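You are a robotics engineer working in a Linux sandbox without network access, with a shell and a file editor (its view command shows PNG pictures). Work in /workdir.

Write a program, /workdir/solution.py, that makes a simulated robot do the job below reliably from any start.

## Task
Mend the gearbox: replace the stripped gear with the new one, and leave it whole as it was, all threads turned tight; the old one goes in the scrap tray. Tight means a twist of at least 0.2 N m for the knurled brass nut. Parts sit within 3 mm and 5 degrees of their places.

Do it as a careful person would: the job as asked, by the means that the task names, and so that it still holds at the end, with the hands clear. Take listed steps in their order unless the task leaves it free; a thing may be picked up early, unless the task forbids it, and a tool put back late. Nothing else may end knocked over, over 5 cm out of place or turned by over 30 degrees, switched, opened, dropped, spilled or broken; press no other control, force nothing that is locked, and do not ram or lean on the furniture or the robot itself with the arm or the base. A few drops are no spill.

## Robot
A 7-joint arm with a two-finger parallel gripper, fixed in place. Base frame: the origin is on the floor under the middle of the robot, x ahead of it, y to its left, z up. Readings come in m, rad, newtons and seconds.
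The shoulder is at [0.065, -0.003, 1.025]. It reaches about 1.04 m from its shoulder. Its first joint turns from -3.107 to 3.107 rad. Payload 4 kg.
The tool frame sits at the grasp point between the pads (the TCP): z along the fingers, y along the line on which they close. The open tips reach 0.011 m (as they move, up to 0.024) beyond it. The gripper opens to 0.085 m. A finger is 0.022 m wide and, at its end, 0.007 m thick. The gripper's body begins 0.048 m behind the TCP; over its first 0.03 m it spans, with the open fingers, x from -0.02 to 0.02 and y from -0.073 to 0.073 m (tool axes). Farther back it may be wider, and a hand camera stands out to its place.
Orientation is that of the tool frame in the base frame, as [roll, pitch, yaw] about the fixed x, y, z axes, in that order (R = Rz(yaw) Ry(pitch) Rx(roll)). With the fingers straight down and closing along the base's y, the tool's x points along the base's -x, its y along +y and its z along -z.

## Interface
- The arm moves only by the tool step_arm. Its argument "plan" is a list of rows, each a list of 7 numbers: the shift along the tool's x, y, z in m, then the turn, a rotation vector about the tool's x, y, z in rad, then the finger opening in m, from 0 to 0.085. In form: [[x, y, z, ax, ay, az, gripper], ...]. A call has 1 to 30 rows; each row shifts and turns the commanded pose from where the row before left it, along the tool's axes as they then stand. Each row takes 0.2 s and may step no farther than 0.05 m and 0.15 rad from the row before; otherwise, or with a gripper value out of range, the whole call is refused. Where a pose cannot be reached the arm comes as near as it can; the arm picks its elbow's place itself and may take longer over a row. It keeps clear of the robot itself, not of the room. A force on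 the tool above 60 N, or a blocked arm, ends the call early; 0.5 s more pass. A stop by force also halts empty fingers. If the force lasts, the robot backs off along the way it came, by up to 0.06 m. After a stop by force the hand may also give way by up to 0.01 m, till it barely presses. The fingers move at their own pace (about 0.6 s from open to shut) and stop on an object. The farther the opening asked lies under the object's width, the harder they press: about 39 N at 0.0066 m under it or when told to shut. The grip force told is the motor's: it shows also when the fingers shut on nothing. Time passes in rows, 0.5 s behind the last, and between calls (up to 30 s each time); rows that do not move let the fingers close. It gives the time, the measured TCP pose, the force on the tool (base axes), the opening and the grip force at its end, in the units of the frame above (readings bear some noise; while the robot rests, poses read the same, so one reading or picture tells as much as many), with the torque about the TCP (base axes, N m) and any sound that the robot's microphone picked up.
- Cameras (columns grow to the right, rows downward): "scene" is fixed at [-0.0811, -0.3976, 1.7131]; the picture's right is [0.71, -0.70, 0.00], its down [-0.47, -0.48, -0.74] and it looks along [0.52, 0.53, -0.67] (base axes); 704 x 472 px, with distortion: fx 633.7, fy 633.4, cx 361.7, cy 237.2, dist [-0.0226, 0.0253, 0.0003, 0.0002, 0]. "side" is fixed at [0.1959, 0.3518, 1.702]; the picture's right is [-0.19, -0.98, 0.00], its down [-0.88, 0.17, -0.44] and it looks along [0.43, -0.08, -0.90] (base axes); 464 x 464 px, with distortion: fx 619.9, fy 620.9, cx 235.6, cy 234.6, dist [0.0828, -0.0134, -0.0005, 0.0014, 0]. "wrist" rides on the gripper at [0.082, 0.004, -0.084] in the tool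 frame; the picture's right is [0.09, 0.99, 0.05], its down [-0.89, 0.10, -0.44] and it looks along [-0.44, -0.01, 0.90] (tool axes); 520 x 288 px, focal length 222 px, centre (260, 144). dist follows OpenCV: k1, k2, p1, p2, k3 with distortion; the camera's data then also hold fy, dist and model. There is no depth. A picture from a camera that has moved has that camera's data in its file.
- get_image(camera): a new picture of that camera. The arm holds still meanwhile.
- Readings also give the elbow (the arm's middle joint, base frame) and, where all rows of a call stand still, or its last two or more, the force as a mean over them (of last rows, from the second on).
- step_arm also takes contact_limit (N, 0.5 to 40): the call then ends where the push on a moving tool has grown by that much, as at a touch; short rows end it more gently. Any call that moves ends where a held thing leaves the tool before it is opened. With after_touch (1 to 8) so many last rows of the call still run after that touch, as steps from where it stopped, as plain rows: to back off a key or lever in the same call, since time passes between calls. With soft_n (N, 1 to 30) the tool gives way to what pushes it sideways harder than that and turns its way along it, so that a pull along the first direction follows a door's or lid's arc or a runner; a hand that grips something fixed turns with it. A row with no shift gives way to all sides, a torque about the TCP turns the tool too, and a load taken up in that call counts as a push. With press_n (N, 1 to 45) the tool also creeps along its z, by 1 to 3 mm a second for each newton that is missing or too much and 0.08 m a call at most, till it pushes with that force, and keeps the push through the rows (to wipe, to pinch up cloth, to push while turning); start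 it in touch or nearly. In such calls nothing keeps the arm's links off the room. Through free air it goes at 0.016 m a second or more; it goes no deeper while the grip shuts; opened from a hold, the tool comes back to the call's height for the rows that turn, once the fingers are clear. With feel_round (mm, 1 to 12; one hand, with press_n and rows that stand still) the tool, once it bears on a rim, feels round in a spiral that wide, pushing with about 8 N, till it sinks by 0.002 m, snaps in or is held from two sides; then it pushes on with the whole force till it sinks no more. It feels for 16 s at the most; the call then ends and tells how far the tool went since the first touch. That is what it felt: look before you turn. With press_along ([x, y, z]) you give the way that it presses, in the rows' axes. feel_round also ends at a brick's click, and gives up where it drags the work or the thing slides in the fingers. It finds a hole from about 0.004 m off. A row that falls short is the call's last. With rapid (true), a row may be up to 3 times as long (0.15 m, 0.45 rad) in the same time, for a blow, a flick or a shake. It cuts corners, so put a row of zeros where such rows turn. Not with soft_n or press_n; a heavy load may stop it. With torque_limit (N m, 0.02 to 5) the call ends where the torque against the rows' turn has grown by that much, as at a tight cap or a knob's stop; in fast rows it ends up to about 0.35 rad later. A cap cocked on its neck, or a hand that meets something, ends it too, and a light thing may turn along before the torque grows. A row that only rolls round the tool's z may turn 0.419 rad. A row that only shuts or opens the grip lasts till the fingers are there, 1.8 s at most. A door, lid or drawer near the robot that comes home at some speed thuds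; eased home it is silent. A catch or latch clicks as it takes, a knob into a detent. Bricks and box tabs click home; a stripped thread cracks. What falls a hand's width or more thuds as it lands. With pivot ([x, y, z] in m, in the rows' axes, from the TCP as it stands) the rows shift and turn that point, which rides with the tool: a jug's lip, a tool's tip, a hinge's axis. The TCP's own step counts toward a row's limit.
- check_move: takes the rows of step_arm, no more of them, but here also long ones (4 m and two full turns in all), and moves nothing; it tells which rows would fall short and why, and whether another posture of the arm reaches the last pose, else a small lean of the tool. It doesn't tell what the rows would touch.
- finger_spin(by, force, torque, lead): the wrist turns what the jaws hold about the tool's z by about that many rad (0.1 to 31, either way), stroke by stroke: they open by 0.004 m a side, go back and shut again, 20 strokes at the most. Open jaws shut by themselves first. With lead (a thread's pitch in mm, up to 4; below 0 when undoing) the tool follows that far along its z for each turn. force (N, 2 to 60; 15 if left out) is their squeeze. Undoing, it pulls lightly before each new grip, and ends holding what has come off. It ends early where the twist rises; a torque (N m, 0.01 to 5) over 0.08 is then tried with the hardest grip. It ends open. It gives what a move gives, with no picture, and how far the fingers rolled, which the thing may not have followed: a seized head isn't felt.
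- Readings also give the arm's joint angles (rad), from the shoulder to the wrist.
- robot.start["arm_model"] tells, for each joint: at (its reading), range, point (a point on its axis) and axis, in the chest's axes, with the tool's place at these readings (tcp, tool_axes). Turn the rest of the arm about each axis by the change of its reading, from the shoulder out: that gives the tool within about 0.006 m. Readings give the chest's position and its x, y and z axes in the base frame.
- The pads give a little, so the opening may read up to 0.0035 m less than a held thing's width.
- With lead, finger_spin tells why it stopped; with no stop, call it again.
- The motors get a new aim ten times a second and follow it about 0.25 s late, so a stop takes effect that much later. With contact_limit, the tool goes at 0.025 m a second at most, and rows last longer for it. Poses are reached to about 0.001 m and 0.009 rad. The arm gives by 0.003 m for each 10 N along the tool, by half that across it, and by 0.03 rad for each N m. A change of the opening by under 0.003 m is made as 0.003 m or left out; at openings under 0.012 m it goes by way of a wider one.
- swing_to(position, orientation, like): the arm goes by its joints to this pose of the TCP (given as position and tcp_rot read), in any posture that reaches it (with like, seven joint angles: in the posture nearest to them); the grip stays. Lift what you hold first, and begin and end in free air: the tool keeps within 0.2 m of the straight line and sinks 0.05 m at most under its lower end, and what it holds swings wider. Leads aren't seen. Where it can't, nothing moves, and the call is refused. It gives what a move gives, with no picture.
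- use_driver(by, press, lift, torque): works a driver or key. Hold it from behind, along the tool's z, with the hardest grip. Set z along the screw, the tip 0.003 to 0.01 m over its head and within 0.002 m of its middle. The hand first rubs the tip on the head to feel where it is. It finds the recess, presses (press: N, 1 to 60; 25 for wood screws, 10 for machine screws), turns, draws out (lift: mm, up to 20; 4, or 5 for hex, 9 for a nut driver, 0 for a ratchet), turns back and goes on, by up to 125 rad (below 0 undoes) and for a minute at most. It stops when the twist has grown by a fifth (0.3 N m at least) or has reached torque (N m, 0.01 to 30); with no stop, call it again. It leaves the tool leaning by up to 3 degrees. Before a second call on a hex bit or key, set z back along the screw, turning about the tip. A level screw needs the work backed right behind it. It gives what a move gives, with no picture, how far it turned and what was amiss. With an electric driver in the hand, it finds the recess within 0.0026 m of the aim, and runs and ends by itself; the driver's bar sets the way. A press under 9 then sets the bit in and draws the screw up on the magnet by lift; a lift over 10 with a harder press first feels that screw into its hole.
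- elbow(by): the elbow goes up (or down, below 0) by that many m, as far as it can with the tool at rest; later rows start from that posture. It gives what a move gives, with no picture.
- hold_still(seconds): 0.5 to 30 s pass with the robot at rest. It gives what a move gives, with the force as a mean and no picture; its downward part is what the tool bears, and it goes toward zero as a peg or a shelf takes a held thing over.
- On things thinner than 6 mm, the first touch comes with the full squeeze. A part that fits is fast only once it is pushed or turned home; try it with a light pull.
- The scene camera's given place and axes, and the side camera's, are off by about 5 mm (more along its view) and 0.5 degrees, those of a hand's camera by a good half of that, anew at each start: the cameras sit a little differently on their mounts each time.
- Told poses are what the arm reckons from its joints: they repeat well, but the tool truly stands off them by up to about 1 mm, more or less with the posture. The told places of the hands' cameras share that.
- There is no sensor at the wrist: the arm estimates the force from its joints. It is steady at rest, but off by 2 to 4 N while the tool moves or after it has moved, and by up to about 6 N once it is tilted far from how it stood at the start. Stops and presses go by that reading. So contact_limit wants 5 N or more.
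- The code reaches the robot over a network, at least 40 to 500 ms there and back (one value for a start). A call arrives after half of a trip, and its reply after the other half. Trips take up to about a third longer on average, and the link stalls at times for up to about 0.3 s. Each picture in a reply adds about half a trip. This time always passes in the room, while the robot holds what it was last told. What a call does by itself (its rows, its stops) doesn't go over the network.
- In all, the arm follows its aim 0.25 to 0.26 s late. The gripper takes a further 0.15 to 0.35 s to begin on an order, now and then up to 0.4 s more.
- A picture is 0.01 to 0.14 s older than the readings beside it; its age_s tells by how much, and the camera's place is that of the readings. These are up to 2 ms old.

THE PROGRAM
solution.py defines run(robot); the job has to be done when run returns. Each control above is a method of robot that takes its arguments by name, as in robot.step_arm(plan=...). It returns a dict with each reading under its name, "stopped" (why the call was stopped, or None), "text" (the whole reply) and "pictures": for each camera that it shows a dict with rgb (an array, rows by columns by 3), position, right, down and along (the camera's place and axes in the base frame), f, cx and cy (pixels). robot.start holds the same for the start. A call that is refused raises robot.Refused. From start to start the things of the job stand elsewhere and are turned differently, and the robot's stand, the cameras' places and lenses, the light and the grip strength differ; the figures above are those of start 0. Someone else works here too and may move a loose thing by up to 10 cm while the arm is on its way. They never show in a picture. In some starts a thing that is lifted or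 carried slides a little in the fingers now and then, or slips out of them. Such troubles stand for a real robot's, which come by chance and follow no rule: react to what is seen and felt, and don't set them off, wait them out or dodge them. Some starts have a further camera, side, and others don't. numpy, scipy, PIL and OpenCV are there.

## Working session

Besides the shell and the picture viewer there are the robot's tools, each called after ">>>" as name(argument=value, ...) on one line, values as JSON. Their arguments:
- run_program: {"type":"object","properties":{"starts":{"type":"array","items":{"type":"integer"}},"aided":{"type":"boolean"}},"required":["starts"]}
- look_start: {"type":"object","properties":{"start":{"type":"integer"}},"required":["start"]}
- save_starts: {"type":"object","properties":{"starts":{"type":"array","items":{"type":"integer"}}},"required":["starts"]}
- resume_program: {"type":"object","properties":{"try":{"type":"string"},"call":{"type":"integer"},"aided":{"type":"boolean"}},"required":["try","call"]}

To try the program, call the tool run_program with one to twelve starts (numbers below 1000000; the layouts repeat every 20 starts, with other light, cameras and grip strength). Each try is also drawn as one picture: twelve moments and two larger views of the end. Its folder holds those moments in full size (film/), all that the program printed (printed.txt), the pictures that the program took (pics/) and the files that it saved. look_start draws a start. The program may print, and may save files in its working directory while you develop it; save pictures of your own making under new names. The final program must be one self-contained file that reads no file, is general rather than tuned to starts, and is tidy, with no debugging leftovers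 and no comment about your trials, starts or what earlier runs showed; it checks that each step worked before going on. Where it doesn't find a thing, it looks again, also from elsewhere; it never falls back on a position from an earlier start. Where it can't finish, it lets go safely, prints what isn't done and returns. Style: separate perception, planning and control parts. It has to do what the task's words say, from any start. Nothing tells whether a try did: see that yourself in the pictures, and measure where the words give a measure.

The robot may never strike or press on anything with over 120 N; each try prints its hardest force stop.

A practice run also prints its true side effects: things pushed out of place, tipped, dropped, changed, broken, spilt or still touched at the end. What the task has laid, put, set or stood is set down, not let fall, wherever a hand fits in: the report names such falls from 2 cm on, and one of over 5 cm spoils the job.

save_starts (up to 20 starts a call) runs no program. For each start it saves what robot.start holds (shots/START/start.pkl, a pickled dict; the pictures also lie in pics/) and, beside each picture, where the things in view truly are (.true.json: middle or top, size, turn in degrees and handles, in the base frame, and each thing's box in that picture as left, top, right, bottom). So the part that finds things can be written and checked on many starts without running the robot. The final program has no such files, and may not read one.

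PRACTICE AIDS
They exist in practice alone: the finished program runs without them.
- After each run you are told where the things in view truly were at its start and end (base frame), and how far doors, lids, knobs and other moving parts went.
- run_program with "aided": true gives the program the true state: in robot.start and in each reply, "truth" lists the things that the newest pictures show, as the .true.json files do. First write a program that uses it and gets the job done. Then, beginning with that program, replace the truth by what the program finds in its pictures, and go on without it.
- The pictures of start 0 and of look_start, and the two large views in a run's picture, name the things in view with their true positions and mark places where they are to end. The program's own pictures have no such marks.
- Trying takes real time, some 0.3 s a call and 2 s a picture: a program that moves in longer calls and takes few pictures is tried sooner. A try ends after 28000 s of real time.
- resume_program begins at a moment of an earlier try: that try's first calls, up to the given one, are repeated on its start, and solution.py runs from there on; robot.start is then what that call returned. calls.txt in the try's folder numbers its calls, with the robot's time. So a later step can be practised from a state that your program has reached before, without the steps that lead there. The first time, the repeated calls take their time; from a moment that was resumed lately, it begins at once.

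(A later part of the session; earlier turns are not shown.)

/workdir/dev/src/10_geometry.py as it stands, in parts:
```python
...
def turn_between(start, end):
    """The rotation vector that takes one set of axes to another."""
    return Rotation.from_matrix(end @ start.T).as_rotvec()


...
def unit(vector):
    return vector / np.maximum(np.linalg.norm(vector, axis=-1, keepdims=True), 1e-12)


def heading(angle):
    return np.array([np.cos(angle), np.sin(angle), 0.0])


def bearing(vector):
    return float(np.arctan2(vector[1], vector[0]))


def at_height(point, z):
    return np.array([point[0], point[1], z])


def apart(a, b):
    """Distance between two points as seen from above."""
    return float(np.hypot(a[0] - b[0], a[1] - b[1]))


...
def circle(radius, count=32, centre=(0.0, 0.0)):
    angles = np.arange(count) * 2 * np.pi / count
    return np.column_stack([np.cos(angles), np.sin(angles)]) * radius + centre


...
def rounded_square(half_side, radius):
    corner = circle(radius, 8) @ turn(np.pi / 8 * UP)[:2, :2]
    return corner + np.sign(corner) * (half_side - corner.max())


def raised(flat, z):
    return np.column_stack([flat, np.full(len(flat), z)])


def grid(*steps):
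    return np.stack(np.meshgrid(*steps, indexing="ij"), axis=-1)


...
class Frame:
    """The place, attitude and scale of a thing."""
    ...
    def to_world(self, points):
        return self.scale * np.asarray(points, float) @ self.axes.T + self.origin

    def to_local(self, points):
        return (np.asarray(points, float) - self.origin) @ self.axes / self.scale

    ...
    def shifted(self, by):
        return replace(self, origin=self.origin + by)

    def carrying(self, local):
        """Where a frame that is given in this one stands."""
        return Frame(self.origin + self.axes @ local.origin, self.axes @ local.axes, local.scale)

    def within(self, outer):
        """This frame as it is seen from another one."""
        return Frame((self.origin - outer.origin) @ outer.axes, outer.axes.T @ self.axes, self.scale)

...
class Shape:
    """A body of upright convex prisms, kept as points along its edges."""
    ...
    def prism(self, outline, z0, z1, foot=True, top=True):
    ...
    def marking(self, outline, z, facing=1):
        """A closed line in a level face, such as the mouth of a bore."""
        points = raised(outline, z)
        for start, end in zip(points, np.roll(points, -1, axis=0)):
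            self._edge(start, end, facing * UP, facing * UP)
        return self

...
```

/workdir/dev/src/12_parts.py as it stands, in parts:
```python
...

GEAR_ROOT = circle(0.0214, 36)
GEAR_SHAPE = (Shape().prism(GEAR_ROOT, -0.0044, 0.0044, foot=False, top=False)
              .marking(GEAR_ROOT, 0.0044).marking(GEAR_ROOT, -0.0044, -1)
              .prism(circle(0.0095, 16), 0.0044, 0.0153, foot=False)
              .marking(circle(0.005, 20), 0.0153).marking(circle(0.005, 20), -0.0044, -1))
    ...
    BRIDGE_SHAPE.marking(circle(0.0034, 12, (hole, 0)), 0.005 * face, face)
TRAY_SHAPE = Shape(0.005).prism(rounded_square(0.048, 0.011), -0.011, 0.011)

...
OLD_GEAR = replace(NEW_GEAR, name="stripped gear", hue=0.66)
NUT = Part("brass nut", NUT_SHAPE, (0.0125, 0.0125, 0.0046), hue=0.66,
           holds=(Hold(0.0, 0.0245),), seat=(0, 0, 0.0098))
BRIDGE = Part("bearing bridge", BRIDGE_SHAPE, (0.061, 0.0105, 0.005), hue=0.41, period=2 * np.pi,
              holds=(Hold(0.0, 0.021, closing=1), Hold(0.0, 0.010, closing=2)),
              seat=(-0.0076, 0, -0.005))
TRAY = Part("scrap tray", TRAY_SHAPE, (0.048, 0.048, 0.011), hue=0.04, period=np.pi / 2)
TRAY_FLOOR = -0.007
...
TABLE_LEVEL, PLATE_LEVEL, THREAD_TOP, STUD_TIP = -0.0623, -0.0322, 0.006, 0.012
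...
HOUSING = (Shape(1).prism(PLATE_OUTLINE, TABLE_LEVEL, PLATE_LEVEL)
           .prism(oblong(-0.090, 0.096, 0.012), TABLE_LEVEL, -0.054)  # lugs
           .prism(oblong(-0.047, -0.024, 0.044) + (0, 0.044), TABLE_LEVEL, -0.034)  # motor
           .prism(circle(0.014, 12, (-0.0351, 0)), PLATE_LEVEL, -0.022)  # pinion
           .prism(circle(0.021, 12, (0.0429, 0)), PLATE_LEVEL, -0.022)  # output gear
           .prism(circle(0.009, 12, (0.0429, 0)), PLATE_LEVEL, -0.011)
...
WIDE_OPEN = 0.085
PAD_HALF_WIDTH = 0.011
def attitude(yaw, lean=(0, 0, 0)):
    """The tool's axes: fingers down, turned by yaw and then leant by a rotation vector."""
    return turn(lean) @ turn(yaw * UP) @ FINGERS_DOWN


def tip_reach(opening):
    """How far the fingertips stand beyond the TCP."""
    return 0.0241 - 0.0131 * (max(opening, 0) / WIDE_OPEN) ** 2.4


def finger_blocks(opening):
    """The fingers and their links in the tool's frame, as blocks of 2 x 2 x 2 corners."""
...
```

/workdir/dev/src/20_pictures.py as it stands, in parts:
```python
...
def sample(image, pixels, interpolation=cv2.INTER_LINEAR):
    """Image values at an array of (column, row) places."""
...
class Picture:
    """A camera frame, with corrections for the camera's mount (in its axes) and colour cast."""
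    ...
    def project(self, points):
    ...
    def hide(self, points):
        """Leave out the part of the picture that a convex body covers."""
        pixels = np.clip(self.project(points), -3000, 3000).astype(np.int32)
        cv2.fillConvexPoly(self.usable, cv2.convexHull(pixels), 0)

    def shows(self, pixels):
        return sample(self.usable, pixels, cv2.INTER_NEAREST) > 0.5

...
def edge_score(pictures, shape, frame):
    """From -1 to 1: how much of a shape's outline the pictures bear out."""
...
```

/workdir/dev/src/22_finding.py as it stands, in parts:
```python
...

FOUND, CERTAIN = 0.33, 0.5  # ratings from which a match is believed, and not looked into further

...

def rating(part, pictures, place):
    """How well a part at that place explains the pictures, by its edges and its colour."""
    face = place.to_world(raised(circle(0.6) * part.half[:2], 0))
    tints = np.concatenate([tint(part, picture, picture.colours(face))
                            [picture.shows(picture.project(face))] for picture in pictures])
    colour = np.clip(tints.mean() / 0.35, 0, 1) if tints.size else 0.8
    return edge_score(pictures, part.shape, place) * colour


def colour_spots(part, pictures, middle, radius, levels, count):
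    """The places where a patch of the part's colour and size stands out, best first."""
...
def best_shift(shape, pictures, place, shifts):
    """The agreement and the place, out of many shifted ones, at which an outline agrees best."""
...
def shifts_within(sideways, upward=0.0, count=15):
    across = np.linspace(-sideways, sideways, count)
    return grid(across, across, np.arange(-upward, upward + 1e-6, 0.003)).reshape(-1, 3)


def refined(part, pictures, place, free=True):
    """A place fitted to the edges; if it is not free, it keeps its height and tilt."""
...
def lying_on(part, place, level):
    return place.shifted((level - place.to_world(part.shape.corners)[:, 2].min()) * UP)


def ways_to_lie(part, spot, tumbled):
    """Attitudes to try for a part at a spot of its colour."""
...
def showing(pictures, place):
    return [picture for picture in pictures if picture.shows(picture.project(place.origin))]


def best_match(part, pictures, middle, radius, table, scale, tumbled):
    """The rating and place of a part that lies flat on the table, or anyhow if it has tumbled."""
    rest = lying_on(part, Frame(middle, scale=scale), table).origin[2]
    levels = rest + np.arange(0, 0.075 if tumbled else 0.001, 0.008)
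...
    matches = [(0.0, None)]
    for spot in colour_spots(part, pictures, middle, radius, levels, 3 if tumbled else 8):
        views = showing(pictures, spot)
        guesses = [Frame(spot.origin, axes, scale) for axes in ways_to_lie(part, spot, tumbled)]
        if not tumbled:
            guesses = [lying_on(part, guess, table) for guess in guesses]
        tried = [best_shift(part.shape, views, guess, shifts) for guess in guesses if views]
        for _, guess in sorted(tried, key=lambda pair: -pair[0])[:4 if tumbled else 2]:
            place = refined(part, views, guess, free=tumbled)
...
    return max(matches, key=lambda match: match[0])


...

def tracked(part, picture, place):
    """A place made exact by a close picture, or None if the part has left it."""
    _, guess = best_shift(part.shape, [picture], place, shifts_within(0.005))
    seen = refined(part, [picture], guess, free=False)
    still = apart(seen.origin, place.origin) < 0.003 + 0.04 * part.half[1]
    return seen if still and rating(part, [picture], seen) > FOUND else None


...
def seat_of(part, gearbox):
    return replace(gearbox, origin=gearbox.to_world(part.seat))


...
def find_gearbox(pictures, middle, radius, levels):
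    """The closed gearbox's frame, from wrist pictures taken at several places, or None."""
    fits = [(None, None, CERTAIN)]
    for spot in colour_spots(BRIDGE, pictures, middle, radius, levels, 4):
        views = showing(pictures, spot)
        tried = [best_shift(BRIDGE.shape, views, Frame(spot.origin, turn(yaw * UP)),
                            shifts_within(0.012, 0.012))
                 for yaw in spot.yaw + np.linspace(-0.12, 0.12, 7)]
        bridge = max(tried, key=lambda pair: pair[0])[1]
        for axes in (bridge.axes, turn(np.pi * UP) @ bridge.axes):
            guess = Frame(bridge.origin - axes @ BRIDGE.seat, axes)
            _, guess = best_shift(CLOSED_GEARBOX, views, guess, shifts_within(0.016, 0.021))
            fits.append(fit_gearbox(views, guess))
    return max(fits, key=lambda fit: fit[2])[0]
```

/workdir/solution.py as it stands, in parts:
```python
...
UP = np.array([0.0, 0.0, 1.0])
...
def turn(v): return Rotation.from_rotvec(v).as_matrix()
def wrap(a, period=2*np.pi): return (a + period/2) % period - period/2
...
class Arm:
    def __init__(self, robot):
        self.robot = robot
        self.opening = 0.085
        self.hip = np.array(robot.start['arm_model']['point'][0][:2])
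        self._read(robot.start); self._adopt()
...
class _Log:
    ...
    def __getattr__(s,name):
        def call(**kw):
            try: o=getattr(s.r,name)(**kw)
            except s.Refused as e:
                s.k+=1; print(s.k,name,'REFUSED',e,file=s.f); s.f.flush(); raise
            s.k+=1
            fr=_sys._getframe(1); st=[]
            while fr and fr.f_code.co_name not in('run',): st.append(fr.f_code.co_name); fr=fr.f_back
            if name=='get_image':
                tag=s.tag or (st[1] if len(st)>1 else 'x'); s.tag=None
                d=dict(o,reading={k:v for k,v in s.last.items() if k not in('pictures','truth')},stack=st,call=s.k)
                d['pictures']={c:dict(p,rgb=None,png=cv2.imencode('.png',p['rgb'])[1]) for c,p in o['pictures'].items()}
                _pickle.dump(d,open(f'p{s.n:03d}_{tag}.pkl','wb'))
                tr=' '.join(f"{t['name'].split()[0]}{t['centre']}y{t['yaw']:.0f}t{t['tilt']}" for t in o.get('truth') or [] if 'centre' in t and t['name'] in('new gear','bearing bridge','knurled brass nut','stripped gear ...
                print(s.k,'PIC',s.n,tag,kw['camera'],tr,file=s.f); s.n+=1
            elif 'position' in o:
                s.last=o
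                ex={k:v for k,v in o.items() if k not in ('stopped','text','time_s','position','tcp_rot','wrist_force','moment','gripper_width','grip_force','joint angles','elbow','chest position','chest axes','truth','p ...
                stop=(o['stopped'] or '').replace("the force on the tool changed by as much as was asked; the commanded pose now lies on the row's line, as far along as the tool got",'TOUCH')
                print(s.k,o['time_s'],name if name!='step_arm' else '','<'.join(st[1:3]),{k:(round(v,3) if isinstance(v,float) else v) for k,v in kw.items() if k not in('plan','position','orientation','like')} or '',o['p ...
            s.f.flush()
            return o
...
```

```bash
cd /workdir/dev && python3 - <<'EOF'
s=open('src/12_parts.py').read()
s=s.replace("TRAY_SHAPE = Shape(0.005).prism(rounded_square(0.048, 0.011), -0.011, 0.011)","""TRAY_SHAPE = (Shape(0.005).prism(rounded_square(0.048, 0.011), -0.011, 0.011, foot=False)
              .marking(rounded_square(0.0445, 0.008), 0.011))""")
open('src/12_parts.py','w').write(s)
s=open('src/22_finding.py').read()
s=s.replace("FOUND, CERTAIN = 0.33, 0.5  # ratings from which a match is believed, and not looked into further","""# Ratings from which a match counts: where it was expected, anywhere, and beyond doubt.
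LIKELY, FOUND, CERTAIN = 0.42, 0.5, 0.68""")
s=s.replace('''def rating(''','''def tooth_ripple(picture, place):
    """From 0 to 1: how plainly the light ripples, once for each tooth, round a gear's rim."""
    pixels = picture.project(place.to_world(raised(circle(0.0225, 8 * TEETH), 0.002)))
    light = np.log(sample(picture.rgb, pixels) + 5)
    ripple = np.tanh((light - ndimage.uniform_filter1d(light, 8, axis=0, mode="wrap")) / 0.03)
    spectrum = np.fft.fft(ripple * picture.shows(pixels)[:, None], axis=0, norm="forward")
    return np.abs(spectrum[TEETH]).max() * np.pi / 2


def rating(''')
s=s.replace('''    return edge_score(pictures, part.shape, place) * colour
''','''    score = edge_score(pictures, part.shape, place)
    if part.shape is GEAR_SHAPE:
        score += 0.7 * max(np.mean([tooth_ripple(picture, place) for picture in pictures]) - 0.25, 0)
    return score * colour
''')
a=s.index("def best_match"); b=s.index("def tracked")
s=s[:a]+'''def best_match(part, pictures, middle, radius, bench, tumbled):
    """The rating and place of a part that lies flat on the table, or anyhow if it has tumbled."""
    scale = bench.gearbox.scale
    rest = lying_on(part, Frame(middle, scale=scale), bench.table).origin[2]
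    levels = rest + np.arange(0, 0.075 if tumbled else 0.001, 0.008)
    shifts = shifts_within(min(0.6 * part.half[0], 0.013), 0.009 * tumbled, 21)
    twins = [place for other, place in bench.places.items()
             if other is not part and other.shape is part.shape]
    matches = [(0.0, None)]
    for spot in colour_spots(part, pictures, middle, radius, levels, 4 if tumbled else 10):
        views = showing(pictures, spot)
        if not views or any(apart(spot.origin, twin.origin) < 0.02 for twin in twins):
            continue
        guesses = [Frame(spot.origin, axes, scale) for axes in ways_to_lie(part, spot, tumbled)]
        if not tumbled:
            guesses = [lying_on(part, guess, bench.table) for guess in guesses]
        tried = [best_shift(part.shape, views, guess, shifts) for guess in guesses]
        for _, guess in sorted(tried, key=lambda pair: -pair[0])[:5 if tumbled else 2]:
            place = refined(part, views, guess, free=tumbled)
            matches.append((rating(part, views, place), place))
    return max(matches, key=lambda match: match[0])


def locate(part, pictures, middle, radius, bench, fallen=False):
    """Where a part lies within a radius, or None."""
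    score, place = best_match(part, pictures, middle, radius, bench, tumbled=False)
    if part is not TRAY and (fallen or score < CERTAIN):
        other_score, other = best_match(part, pictures, middle, radius, bench, tumbled=True)
        if other_score > max(score, FOUND) + 0.06:
            return other
    return place if score > FOUND else None


def on_stud(part, pictures, gearbox):
    """Where a part sits on the stud, at its seat or short of it, or None."""
    seat = seat_of(part, gearbox)
    views = showing(pictures, seat)
    if len(views) < 2:
        return None
    rises = np.arange(0, STUD_TIP - part.seat[2] + 0.012, 0.001)[:, None] * UP
    place = refined(part, views, best_shift(part.shape, views, seat, rises)[1])
    centred = apart(place.origin, seat.origin) < 0.004
    return place if centred and rating(part, views, place) > LIKELY else None


'''+s[b:]
s=s.replace("rating(part, [picture], seen) > FOUND","rating(part, [picture], seen) > LIKELY").replace("fits = [(None, None, CERTAIN)]","fits = [(None, None, FOUND)]")
open('src/22_finding.py','w').write(s)
s=open('src/12_parts.py').read()
s=s.replace("GEAR_ROOT = ","TEETH = 24\nGEAR_ROOT = ",1)
open('src/12_parts.py','w').write(s)
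EOF
cat > src/24_bench.py <<'EOF'
# ======================================================================================
# Perception: the wrist camera, and what is known of the bench
# ======================================================================================

def pose_in(reply):
    return Frame(np.array(reply["position"], float),
                 Rotation.from_euler("xyz", reply["tcp_rot"]).as_matrix())


class WristCamera:
    """Takes pictures in which the hand is left out."""

    def __init__(self, robot):
        self.robot = robot
        self.mount, self.balance = np.zeros(6), np.ones(3)
        first = Picture(robot.start["pictures"]["wrist"], self.mount, self.balance)
        self.on_tool = first.told.within(pose_in(robot.start))

    def picture(self, tool, opening):
        data = self.robot.get_image(camera="wrist")["pictures"]["wrist"]
        picture = Picture(data, self.mount, self.balance)
        for block in finger_blocks(opening):
            picture.hide(tool.to_world(block.reshape(-1, 3)))
        return picture


def disc(radius):
    return cv2.getStructuringElement(cv2.MORPH_ELLIPSE, (2 * radius + 1,) * 2)


def bare_patches(picture):
    """The wide, smooth areas of a picture: nothing stands between them and the camera."""
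    fine, coarse = (cv2.GaussianBlur(picture.rgb, (0, 0), sigma) for sigma in (0.9, 2.0))
    detail = np.linalg.norm(fine - coarse, axis=2)
    rough = detail > 0.015 * picture.light + 2.5 * np.percentile(detail, 40)
    marks = ndimage.label(rough, np.ones((3, 3)))[0]
    rough &= np.bincount(marks.ravel())[marks] >= 8
    smooth = 1 - cv2.morphologyEx(rough.astype(np.uint8), cv2.MORPH_CLOSE, disc(4))
    return ndimage.binary_propagation(cv2.erode(smooth, disc(11), borderValue=0) > 0, mask=smooth > 0)


class Bench:
    """The gearbox, the places of the loose parts, and the space that other things take up."""
    SPAN, CELL, VOXEL, LAYER, TALLEST = 1.2, 0.002, 0.008, 0.01, 0.29

    def __init__(self, gearbox):
        self.gearbox = gearbox
        self.table = gearbox.to_world([0, 0, TABLE_LEVEL])[2]
        self.places = {part: seat_of(part, gearbox) for part in (NUT, BRIDGE, OLD_GEAR)}
        self.corner = gearbox.origin[:2] - self.SPAN / 2
        self.size = round(self.SPAN / self.CELL)
        steps = np.arange(self.VOXEL / 2, self.SPAN, self.VOXEL)
        self.voxels = grid(self.corner[0] + steps, self.corner[1] + steps,
                           self.table + np.arange(0, self.TALLEST, self.LAYER))
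        # How often each voxel was seen against something unknown, something known, or bare ground.
        self.votes = np.zeros((3, *self.voxels.shape[:3]), np.int16)

    def solids(self, without=None):
        """The corners of each convex piece of the known things."""
        bodies = [(part.shape, place) for part, place in self.places.items() if part is not without]
        return [place.to_world(hull) for shape, place in bodies + [(HOUSING, self.gearbox)]
                for hull in shape.hulls]

    def note(self, picture):
        known = np.zeros(picture.usable.shape, np.uint8)
        for corners in self.solids():
            pixels = picture.project(corners)
            if np.abs(pixels).max() < 2000:
                cv2.fillConvexPoly(known, cv2.convexHull(pixels.astype(np.int32)), 1)
        kinds = np.where(cv2.dilate(known, disc(8)), 2, 1 + 2 * bare_patches(picture))
        behind = sample((kinds * picture.usable).astype(np.uint8), picture.project(self.voxels),
                        cv2.INTER_NEAREST)
        self.votes += [behind == kind for kind in (1, 2, 3)]

    def cells(self, points):
        """The indices of the maps' cells under some points."""
        found = np.clip((points[..., :2] - self.corner) // self.CELL, 0, self.size - 1).astype(int)
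        return found[..., 0], found[..., 1]

    def _as_cells(self, columns):
        return cv2.resize(columns.astype(np.float32), (self.size,) * 2, interpolation=cv2.INTER_NEAREST)

    def known_heights(self, without):
        heights = np.full((self.size,) * 2, self.table, np.float32)
        for corners in sorted(self.solids(without), key=lambda solid: solid[:, 2].max()):
            outline = cv2.convexHull(np.column_stack(self.cells(corners)[::-1]).astype(np.int32))
            cv2.fillConvexPoly(heights, outline, float(corners[:, 2].max()))
        return heights

    def other_heights(self):
        """How high the space reaches that the pictures have not shown to be empty."""
        views = self.votes.sum(axis=0)
        taken = np.where(views == 0, 0.15, np.where(self.votes[0] > 0.75 * views, 1.0, -2.5))
        columns = np.pad(taken, ((0, 0), (0, 0), (1, 0))).cumsum(axis=2).argmax(axis=2)
        return self._as_cells(self.table + self.LAYER * ndimage.median_filter(columns, 3))

    def bare_mat(self):
        """The cells of the one stretch of bare mat on which the gearbox stands."""
        unknown, _, bare = self.votes[..., 0]
        patches = ndimage.label(ndimage.binary_opening(bare > unknown))[0]
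        near = np.linalg.norm(self.voxels[:, :, 0] - self.gearbox.origin, axis=2) < 0.17
        return self._as_cells(patches == 1 + np.bincount(patches[near], minlength=2)[1:].argmax()) > 0


EOF
cat > src/30_planning.py <<'EOF'
# ======================================================================================
# Planning: what the arm reaches, and where the hand fits
# ======================================================================================

class Linkage:
    """The arm's kinematics."""
    HAND_LENGTH, ARM_LENGTH = 0.31, 0.722  # from the wrist to the TCP, and to the shoulder at most
    MOST_ROLL = 2.7

    def __init__(self, start):
        model = start["arm_model"]
        chest = Frame(np.array(start["chest position"], float), np.array(start["chest axes"]).T)
        self.rest, self.limits = np.array(model["at"]), np.array(model["range"])
        self.points, self.axes = chest.to_world(model["point"]), model["axis"] @ chest.axes.T
        self.tool = pose_in(start)
        self.shoulder = at_height(self.points[0], self.points[1, 2])

    def azimuth(self, point):
        return bearing(point - self.shoulder)

    def yaw_and_lean(self, pose):
        """A pose's attitude, with the yaw counted as the wrist would roll to it."""
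        lean = arc(-UP, pose.axes[:, 2])
        unrolled = self.azimuth(pose.origin) - np.pi
        return unrolled + wrap(bearing(turn(-lean) @ -pose.axes[:, 0]) - unrolled), lean

    def between(self, start, end, step, roll):
        """Poses along the straight way to an end, at most a step and a roll apart."""
        (yaw0, lean0), (yaw1, lean1) = self.yaw_and_lean(start), self.yaw_and_lean(end)
        count = 1 + int(max(np.linalg.norm(end.origin - start.origin) / step,
                            (abs(yaw1 - yaw0) + np.linalg.norm(lean1 - lean0)) / roll))
        way = np.linspace([*start.origin, yaw0, *lean0], [*end.origin, yaw1, *lean1], count + 1)
        return [Frame(row[:3], attitude(row[3], row[4:])) for row in way[1:]]

    def pulled_in(self, pose):
        """A pose, drawn towards the robot if the arm is too short for it."""
        wrist = pose.to_world([0, 0, -self.HAND_LENGTH]) - self.shoulder
        excess = np.hypot(*wrist[:2]) - np.sqrt(max(self.ARM_LENGTH ** 2 - wrist[2] ** 2, 0.01))
        return pose.shifted(-max(excess, 0) * unit(at_height(wrist, 0)))

    def _forward(self, joints):
        link, points, axes = Frame(np.zeros(3)), [], []
        for point, axis, angle in zip(self.points, self.axes, joints - self.rest):
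            points.append(link.to_world(point))
            axes.append(link.axes @ axis)
            link = link.carrying(Frame(point - turn(axis * angle) @ point, turn(axis * angle)))
        tool = link.carrying(self.tool)
        return tool, np.hstack([np.cross(axes, tool.origin - points), axes]).T

    def posture(self, pose):
        """Joint angles that reach a pose with the elbow up, or None."""
        azimuth = self.azimuth(pose.origin)
        roll = np.pi - azimuth + self.yaw_and_lean(pose)[0]
        joints = np.array([azimuth, 0.8, 0.0, 1.2, 0.0, 1.15, roll])
        for _ in range(60):
            tool, slopes = self._forward(joints)
            miss = np.concatenate([pose.origin - tool.origin, turn_between(tool.axes, pose.axes)])
            if np.abs(miss).max() < 5e-4:
                inside = np.all((joints > self.limits[:, 0] + 0.05) & (joints < self.limits[:, 1] - 0.05))
                return joints if inside and abs(roll) < self.MOST_ROLL else None
            slopes[:, 2] = 0
            joints = joints + np.clip(np.linalg.solve(slopes.T @ slopes + 1e-4 * np.eye(7),
                                                      slopes.T @ miss), -0.3, 0.3)
        return None


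def filled(block, counts):
    """Points spread through a block of 2 x 2 x 2 corners."""
    shares = [np.linspace([1, 0], [0, 1], count) for count in counts]
    return np.einsum("ai,bj,ck,ijkx->abcx", *shares, block).reshape(-1, 3)


def finger_points(opening):
    return np.vstack([filled(block, (3, 4, 5)) for block in finger_blocks(opening)])


def wrist_points(camera):
    """Points on the gripper's body, the wrist and the camera, in the tool's frame."""
    rings = [raised(circle(0.046, 16), z) for z in np.arange(-0.36, -0.07, 0.02)]
    sides = np.linspace(-0.022, 0.022, 4)
    return np.vstack(rings + [camera.to_world(grid(sides, sides, [-0.03, 0.004])).reshape(-1, 3)])


class Room:
    """Height maps of the bench with one part taken out, each grown sideways by a margin."""
    KNOWN_MARGINS, OTHER_MARGINS = (0.002, 0.005, 0.010), (0.004, 0.016)

    def __init__(self, bench, without=None):
        self.cells = bench.cells
        self.known = self._grown(bench.known_heights(without), self.KNOWN_MARGINS)
        self.other = self._grown(bench.other_heights(), self.OTHER_MARGINS)

    @staticmethod
    def _grown(heights, margins):
        return [cv2.dilate(heights, disc(round(margin / Bench.CELL))) for margin in margins]

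    def depth(self, points, heights):
        """How far points would have to rise to get out of a map."""
        return float((heights[self.cells(points)] - points[:, 2]).max())

    def crowding(self, points):
        """A cost that grows with the number of points close to anything."""
        cells = self.cells(points)
        counts = [np.sum(heights[cells] > points[:, 2]) for heights in self.known[1:] + self.other]
        return float(np.sqrt(counts) @ [0.4, 0.1, 0.4, 0.1])


@dataclass(frozen=True)
class Grasp:
    """A part between the pads."""
    part: Part
    place: Frame  # in the tool's frame
    width: float

    @property
    def loose(self):
        return min(self.width + 0.014, WIDE_OPEN)

    @property
    def tight(self):
        return max(self.width - 0.009, 0.0)

    @property
    def slant(self):
        """The angle between the part's axis and the fingers."""
        return np.pi - self.place.tilt

    @property
    def least_tilt(self):
        """How near to upright the hand can set the part down, leaning as far as it may."""
        x, y, _ = self.place.axes[:, 2]
        most = MOST_SIDE_LEAN if abs(y) > abs(x) else MOST_BACK_LEAN if x > 0 else MOST_CAMERA_LEAN
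        return max(self.slant - most - 0.01, 0.0)

    @property
    def points(self):
        return self.place.to_world(np.vstack([self.part.shape.edges[:, 0], self.part.shape.corners]))


# The tool may lean far with the camera up, but little towards the camera or a finger.
MOST_BACK_LEAN, MOST_CAMERA_LEAN, MOST_SIDE_LEAN = np.radians([60, 30, 36])
FINGER_GAP = 0.0015  # between the fingertips and whatever is under them


class Planner:
    """Chooses the tool's poses for looking, grasping, setting down and travelling."""

    def __init__(self, linkage, camera):
        self.linkage, self.camera = linkage, camera
        self.wrist = wrist_points(camera)

    def hand(self, opening):
        return np.vstack([finger_points(opening), self.wrist])

    def viewpoint(self, target, height, yaw, right=0.0, down=-0.15):
        """The pose at a height from which a target shows at given slopes from the camera's axis."""
        camera = Frame(np.zeros(3), attitude(yaw)).carrying(self.camera)
        ray = camera.axes @ [right, down, 1]
        eye = target - ray * (target[2] - height - camera.origin[2]) / ray[2]
        return self.linkage.pulled_in(Frame(eye - camera.origin, attitude(yaw)))

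    def clear_height(self, room, poses, opening, grasp=None):
        """The lowest height of the TCP at which the hand and its load clear everything."""
        points = self.hand(opening)
        if grasp is not None:
            points = np.vstack([points, grasp.points])
        return max(pose.origin[2] + gap + room.depth(pose.to_world(points), heights)
                   for pose in poses
                   for heights, gap in ((room.known[-1], 0.010), (room.other[-1], 0.015)))

    def _cheapest(self, room, options):
        """Of (cost, pose, grasp) options, the pose and grasp that suit best, or None."""
        best_cost, best = np.inf, None
        for cost, pose, grasp in sorted(options, key=lambda option: option[0]):
            if cost >= best_cost:
                break
            above = pose.shifted(0.04 * UP)
            if apart(self.linkage.pulled_in(above).origin, above.origin) > 0:
                continue
            points = pose.to_world(self.hand(grasp.loose))
            cost += room.crowding(points)
            if (cost < best_cost and room.depth(points, room.known[0]) < 0.001
                    and self.linkage.posture(pose) is not None):
                best_cost, best = cost, (pose, grasp)
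        return best

    def _effort(self, pose, bench):
        """A cost for straying from the attitude in which the hand works on the gearbox."""
        yaw, lean = self.linkage.yaw_and_lean(pose)
        return 0.25 * abs(yaw - self.work_yaw(bench.gearbox)) + np.linalg.norm(lean)

    def work_yaw(self, gearbox):
        """The tool's yaw along the gearbox, taken from the end that rolls the wrist least."""
        sideways = self.linkage.azimuth(gearbox.origin) - 2.0
        return sideways + wrap(gearbox.yaw - sideways, np.pi)

    def _grasp_attitudes(self, place, hold, bench):
        if hold.closing is None:
            axis = place.axes[:, 2]
            level = np.cross(UP, axis) if abs(axis[2]) < 0.97 else bench.gearbox.axes[:, 1]
            first = unit(level - axis * (level @ axis))
            closings = [turn(angle * axis) @ first for angle in np.arange(24) * np.pi / 12]
        else:
            closings = [place.axes[:, hold.closing], -place.axes[:, hold.closing]]
        for closing in closings:
            if abs(closing[2]) <= np.sin(MOST_SIDE_LEAN):
                down = unit(closing * closing[2] - UP)
                for pitch in np.radians([-30, -20, -10, 0, 10, 20, 30, 45, 60]):
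                    yield turn(pitch * closing) @ np.column_stack([np.cross(closing, down), closing, down])

    def grasp(self, bench, room, part):
        """The pose and grasp with which to take a part from where it lies, or None."""
        place, options = bench.places[part], []
        for hold in part.holds:
            width = hold.width * place.scale
            tip, fingers = tip_reach(width), finger_points(width)
            across = np.eye(3)[1 if hold.closing == 2 else 2]
            touch = place.to_world(hold.height * UP + np.linspace(-0.0045, 0.0045, 19)[:, None] * across)
            for axes in self._grasp_attitudes(place, hold, bench):
                # A leaning pad takes the part with its lower corner.
                downhill = np.clip(-1.5 * axes[2, 0], -1, 1)
                on_pad = [0.007 * downhill, 0, tip - 0.007 + 0.0025 * abs(downhill)]
                pose = Frame(touch.mean(axis=0) - axes @ on_pad, axes)
                points = pose.to_world(fingers)
                into_part = (hold.floor - place.to_local(points)[:, 2].min()) * place.scale
                if into_part > 0 and place.tilt > 1:
                    continue
                pose = pose.shifted(max(0, FINGER_GAP + max(into_part, room.depth(points, room.known[0]))) * UP)
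                x, _, z = pose.to_local(touch).T
                overlap = np.mean((np.abs(x) < PAD_HALF_WIDTH) & (z < tip))
                if overlap > 0.35:
                    grasp = Grasp(part, place.within(pose), width)
                    cost = 2 * (1 - overlap) + 10 * width + grasp.slant + 8 * grasp.least_tilt
                    options.append((cost + self._effort(pose, bench), pose, grasp))
        return self._cheapest(room, options)

    def _release(self, bench, room, grasp, places):
        """Of (cost, place) pairs for a held part, the tool's pose for the best one, or None."""
        tool = Frame(np.zeros(3)).within(grasp.place)
        poses = [(cost, place.carrying(tool)) for cost, place in places]
        best = self._cheapest(room, [(cost + self._effort(pose, bench), pose, grasp)
                                     for cost, pose in poses])
        return best and best[0]

    def _uprights(self, bench, grasp):
        """A held part's attitudes that are as upright as its grasp allows, all the way round."""
        for yaw in bench.gearbox.yaw + np.arange(12) * np.pi / 6:
            hanging = attitude(yaw) @ grasp.place.axes
            righting = unit(arc(hanging[:, 2], UP)) * (grasp.slant - grasp.least_tilt)
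            yield turn(righting) @ hanging

    def parking(self, bench, room, grasp):
        """The pose that lays a held part on bare mat near the gearbox, or None."""
        free = bench.bare_mat() & (room.known[0] < bench.table + 0.001)
        leeway = ndimage.distance_transform_edt(free) * bench.CELL
        steps = np.arange(-0.26, 0.26, 0.02)
        spots = grid(steps, steps, [0]).reshape(-1, 3) + bench.gearbox.origin
        away = np.linalg.norm(spots - bench.gearbox.origin, axis=1)
        out = np.linalg.norm((spots - self.linkage.shoulder)[:, :2], axis=1)
        places = []
        for axes in self._uprights(bench, grasp):
            margin = leeway[bench.cells(spots[:, None] + grasp.part.shape.edges[::3, 0] @ axes.T)].min(axis=1)
            costs = 3 * away + 10 * np.maximum(out - 0.6, 0) + 20 * np.maximum(0.07 - margin, 0)
            places += [(costs[k], lying_on(grasp.part, Frame(spots[k], axes, grasp.place.scale), bench.table))
                       for k in np.argsort(costs)[:25] if margin[k] > 0.012]
        return self._release(bench, room, grasp, places)

    def scrapping(self, bench, room, grasp):
        """The pose that lays a held gear in the tray, aslant if the tray is far out, or None."""
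        tray = bench.places[TRAY]
        outward = heading(self.linkage.azimuth(tray.origin))
        floor = tray.to_world([0, 0, TRAY_FLOOR])[2]
        places = []
        for yaw, lean, inward in product(np.arange(12) * np.pi / 6, (0, 0.1, 0.2, 0.3, 0.42), (0, 0.01)):
            axes = (turn(lean * np.cross(outward, UP)) @ attitude(bench.gearbox.yaw + yaw)
                    @ grasp.place.axes)
            place = Frame(tray.origin - inward * outward, axes, grasp.place.scale)
            places.append((2 * lean + 20 * inward, lying_on(grasp.part, place, floor)))
        return self._release(bench, room, grasp, places)

    def seating(self, bench, room, grasp):
        """The pose at which a held part is at its seat, or None."""
        seat = seat_of(grasp.part, bench.gearbox)
        ways = [seat.axes] if grasp.part.period else self._uprights(bench, grasp)
        return self._release(bench, room, grasp, [(0, replace(seat, axes=axes)) for axes in ways])


EOF
grep -h "come off\|torque asked\|sank" ../runs/011_start1/log.txt ../runs/012_start{4,5,8}/log.txt | cut -c1-420 | head -6; grep -n "pull\|contact_limit=10" ../runs/010_*/solution.py | head
```

```text
26 288.6 finger_spin  {'by': -31.0, 'force': 40, 'lead': -1.0} [0.6351, 0.2634, 0.8401] [-3.14, 0.0, -2.667] F [-1.8, 0.8, -0.9] M -0.02 w 0.026 44.6 {'fingers rolled': -6.283, 'strokes': 3} it has come off its thread and is still held
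139 594.9 finger_spin  {'by': 31.0, 'force': 20, 'lead': 1.0, 'torque': 0.35} [0.6349, 0.2627, 0.8244] [-3.142, -0.019, -0.422] F [-1.1, 1.8, 1.6] M -0.11 w 0.038 0.0 {'fingers rolled': 10.996, 'strokes': 6} the twist at the wrist rose to the torque asked for
26 271.0 finger_spin  {'by': -31.0, 'force': 40, 'lead': -1.0} [0.646, 0.3265, 0.8361] [3.128, 0.003, -2.749] F [-0.7, -1.1, -0.1] M 0.05 w 0.0233 41.1 {'fingers rolled': -3.142, 'strokes': 2} it has come off its thread and is still held
90 351.0  job {'press_n': 8, 'feel_round': 3} [0.6465, 0.3277, 0.8009] [3.138, 0.016, 1.585] F [0.3, -0.6, 3.3] M 0.08 w 0.017 29.4 {'the tool went since the first touch': [-0.0002, 0.0009, -0.0069]} stopped in row 10: it sank and bears again, or is held from two sides; the commanded pose is now the measured one
141 592.5 finger_spin  {'by': 31.0, 'force': 20, 'lead': 1.0, 'torque': 0.35} [0.6457, 0.3272, 0.822] [3.138, -0.019, 0.038] F [-1.0, -0.2, 2.1] M 0.02 w 0.0352 0.1 {'fingers rolled': 10.542, 'strokes': 6} the twist at the wrist rose to the torque asked for
25 239.7 finger_spin  {'by': -31.0, 'force': 40, 'lead': -1.0} [0.6866, 0.121, 0.8335] [3.122, 0.009, -3.033] F [1.8, -1.9, -0.5] M -0.13 w 0.0244 45.1 {'fingers rolled': -9.425, 'strokes': 4} it has come off its thread and is still held
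```

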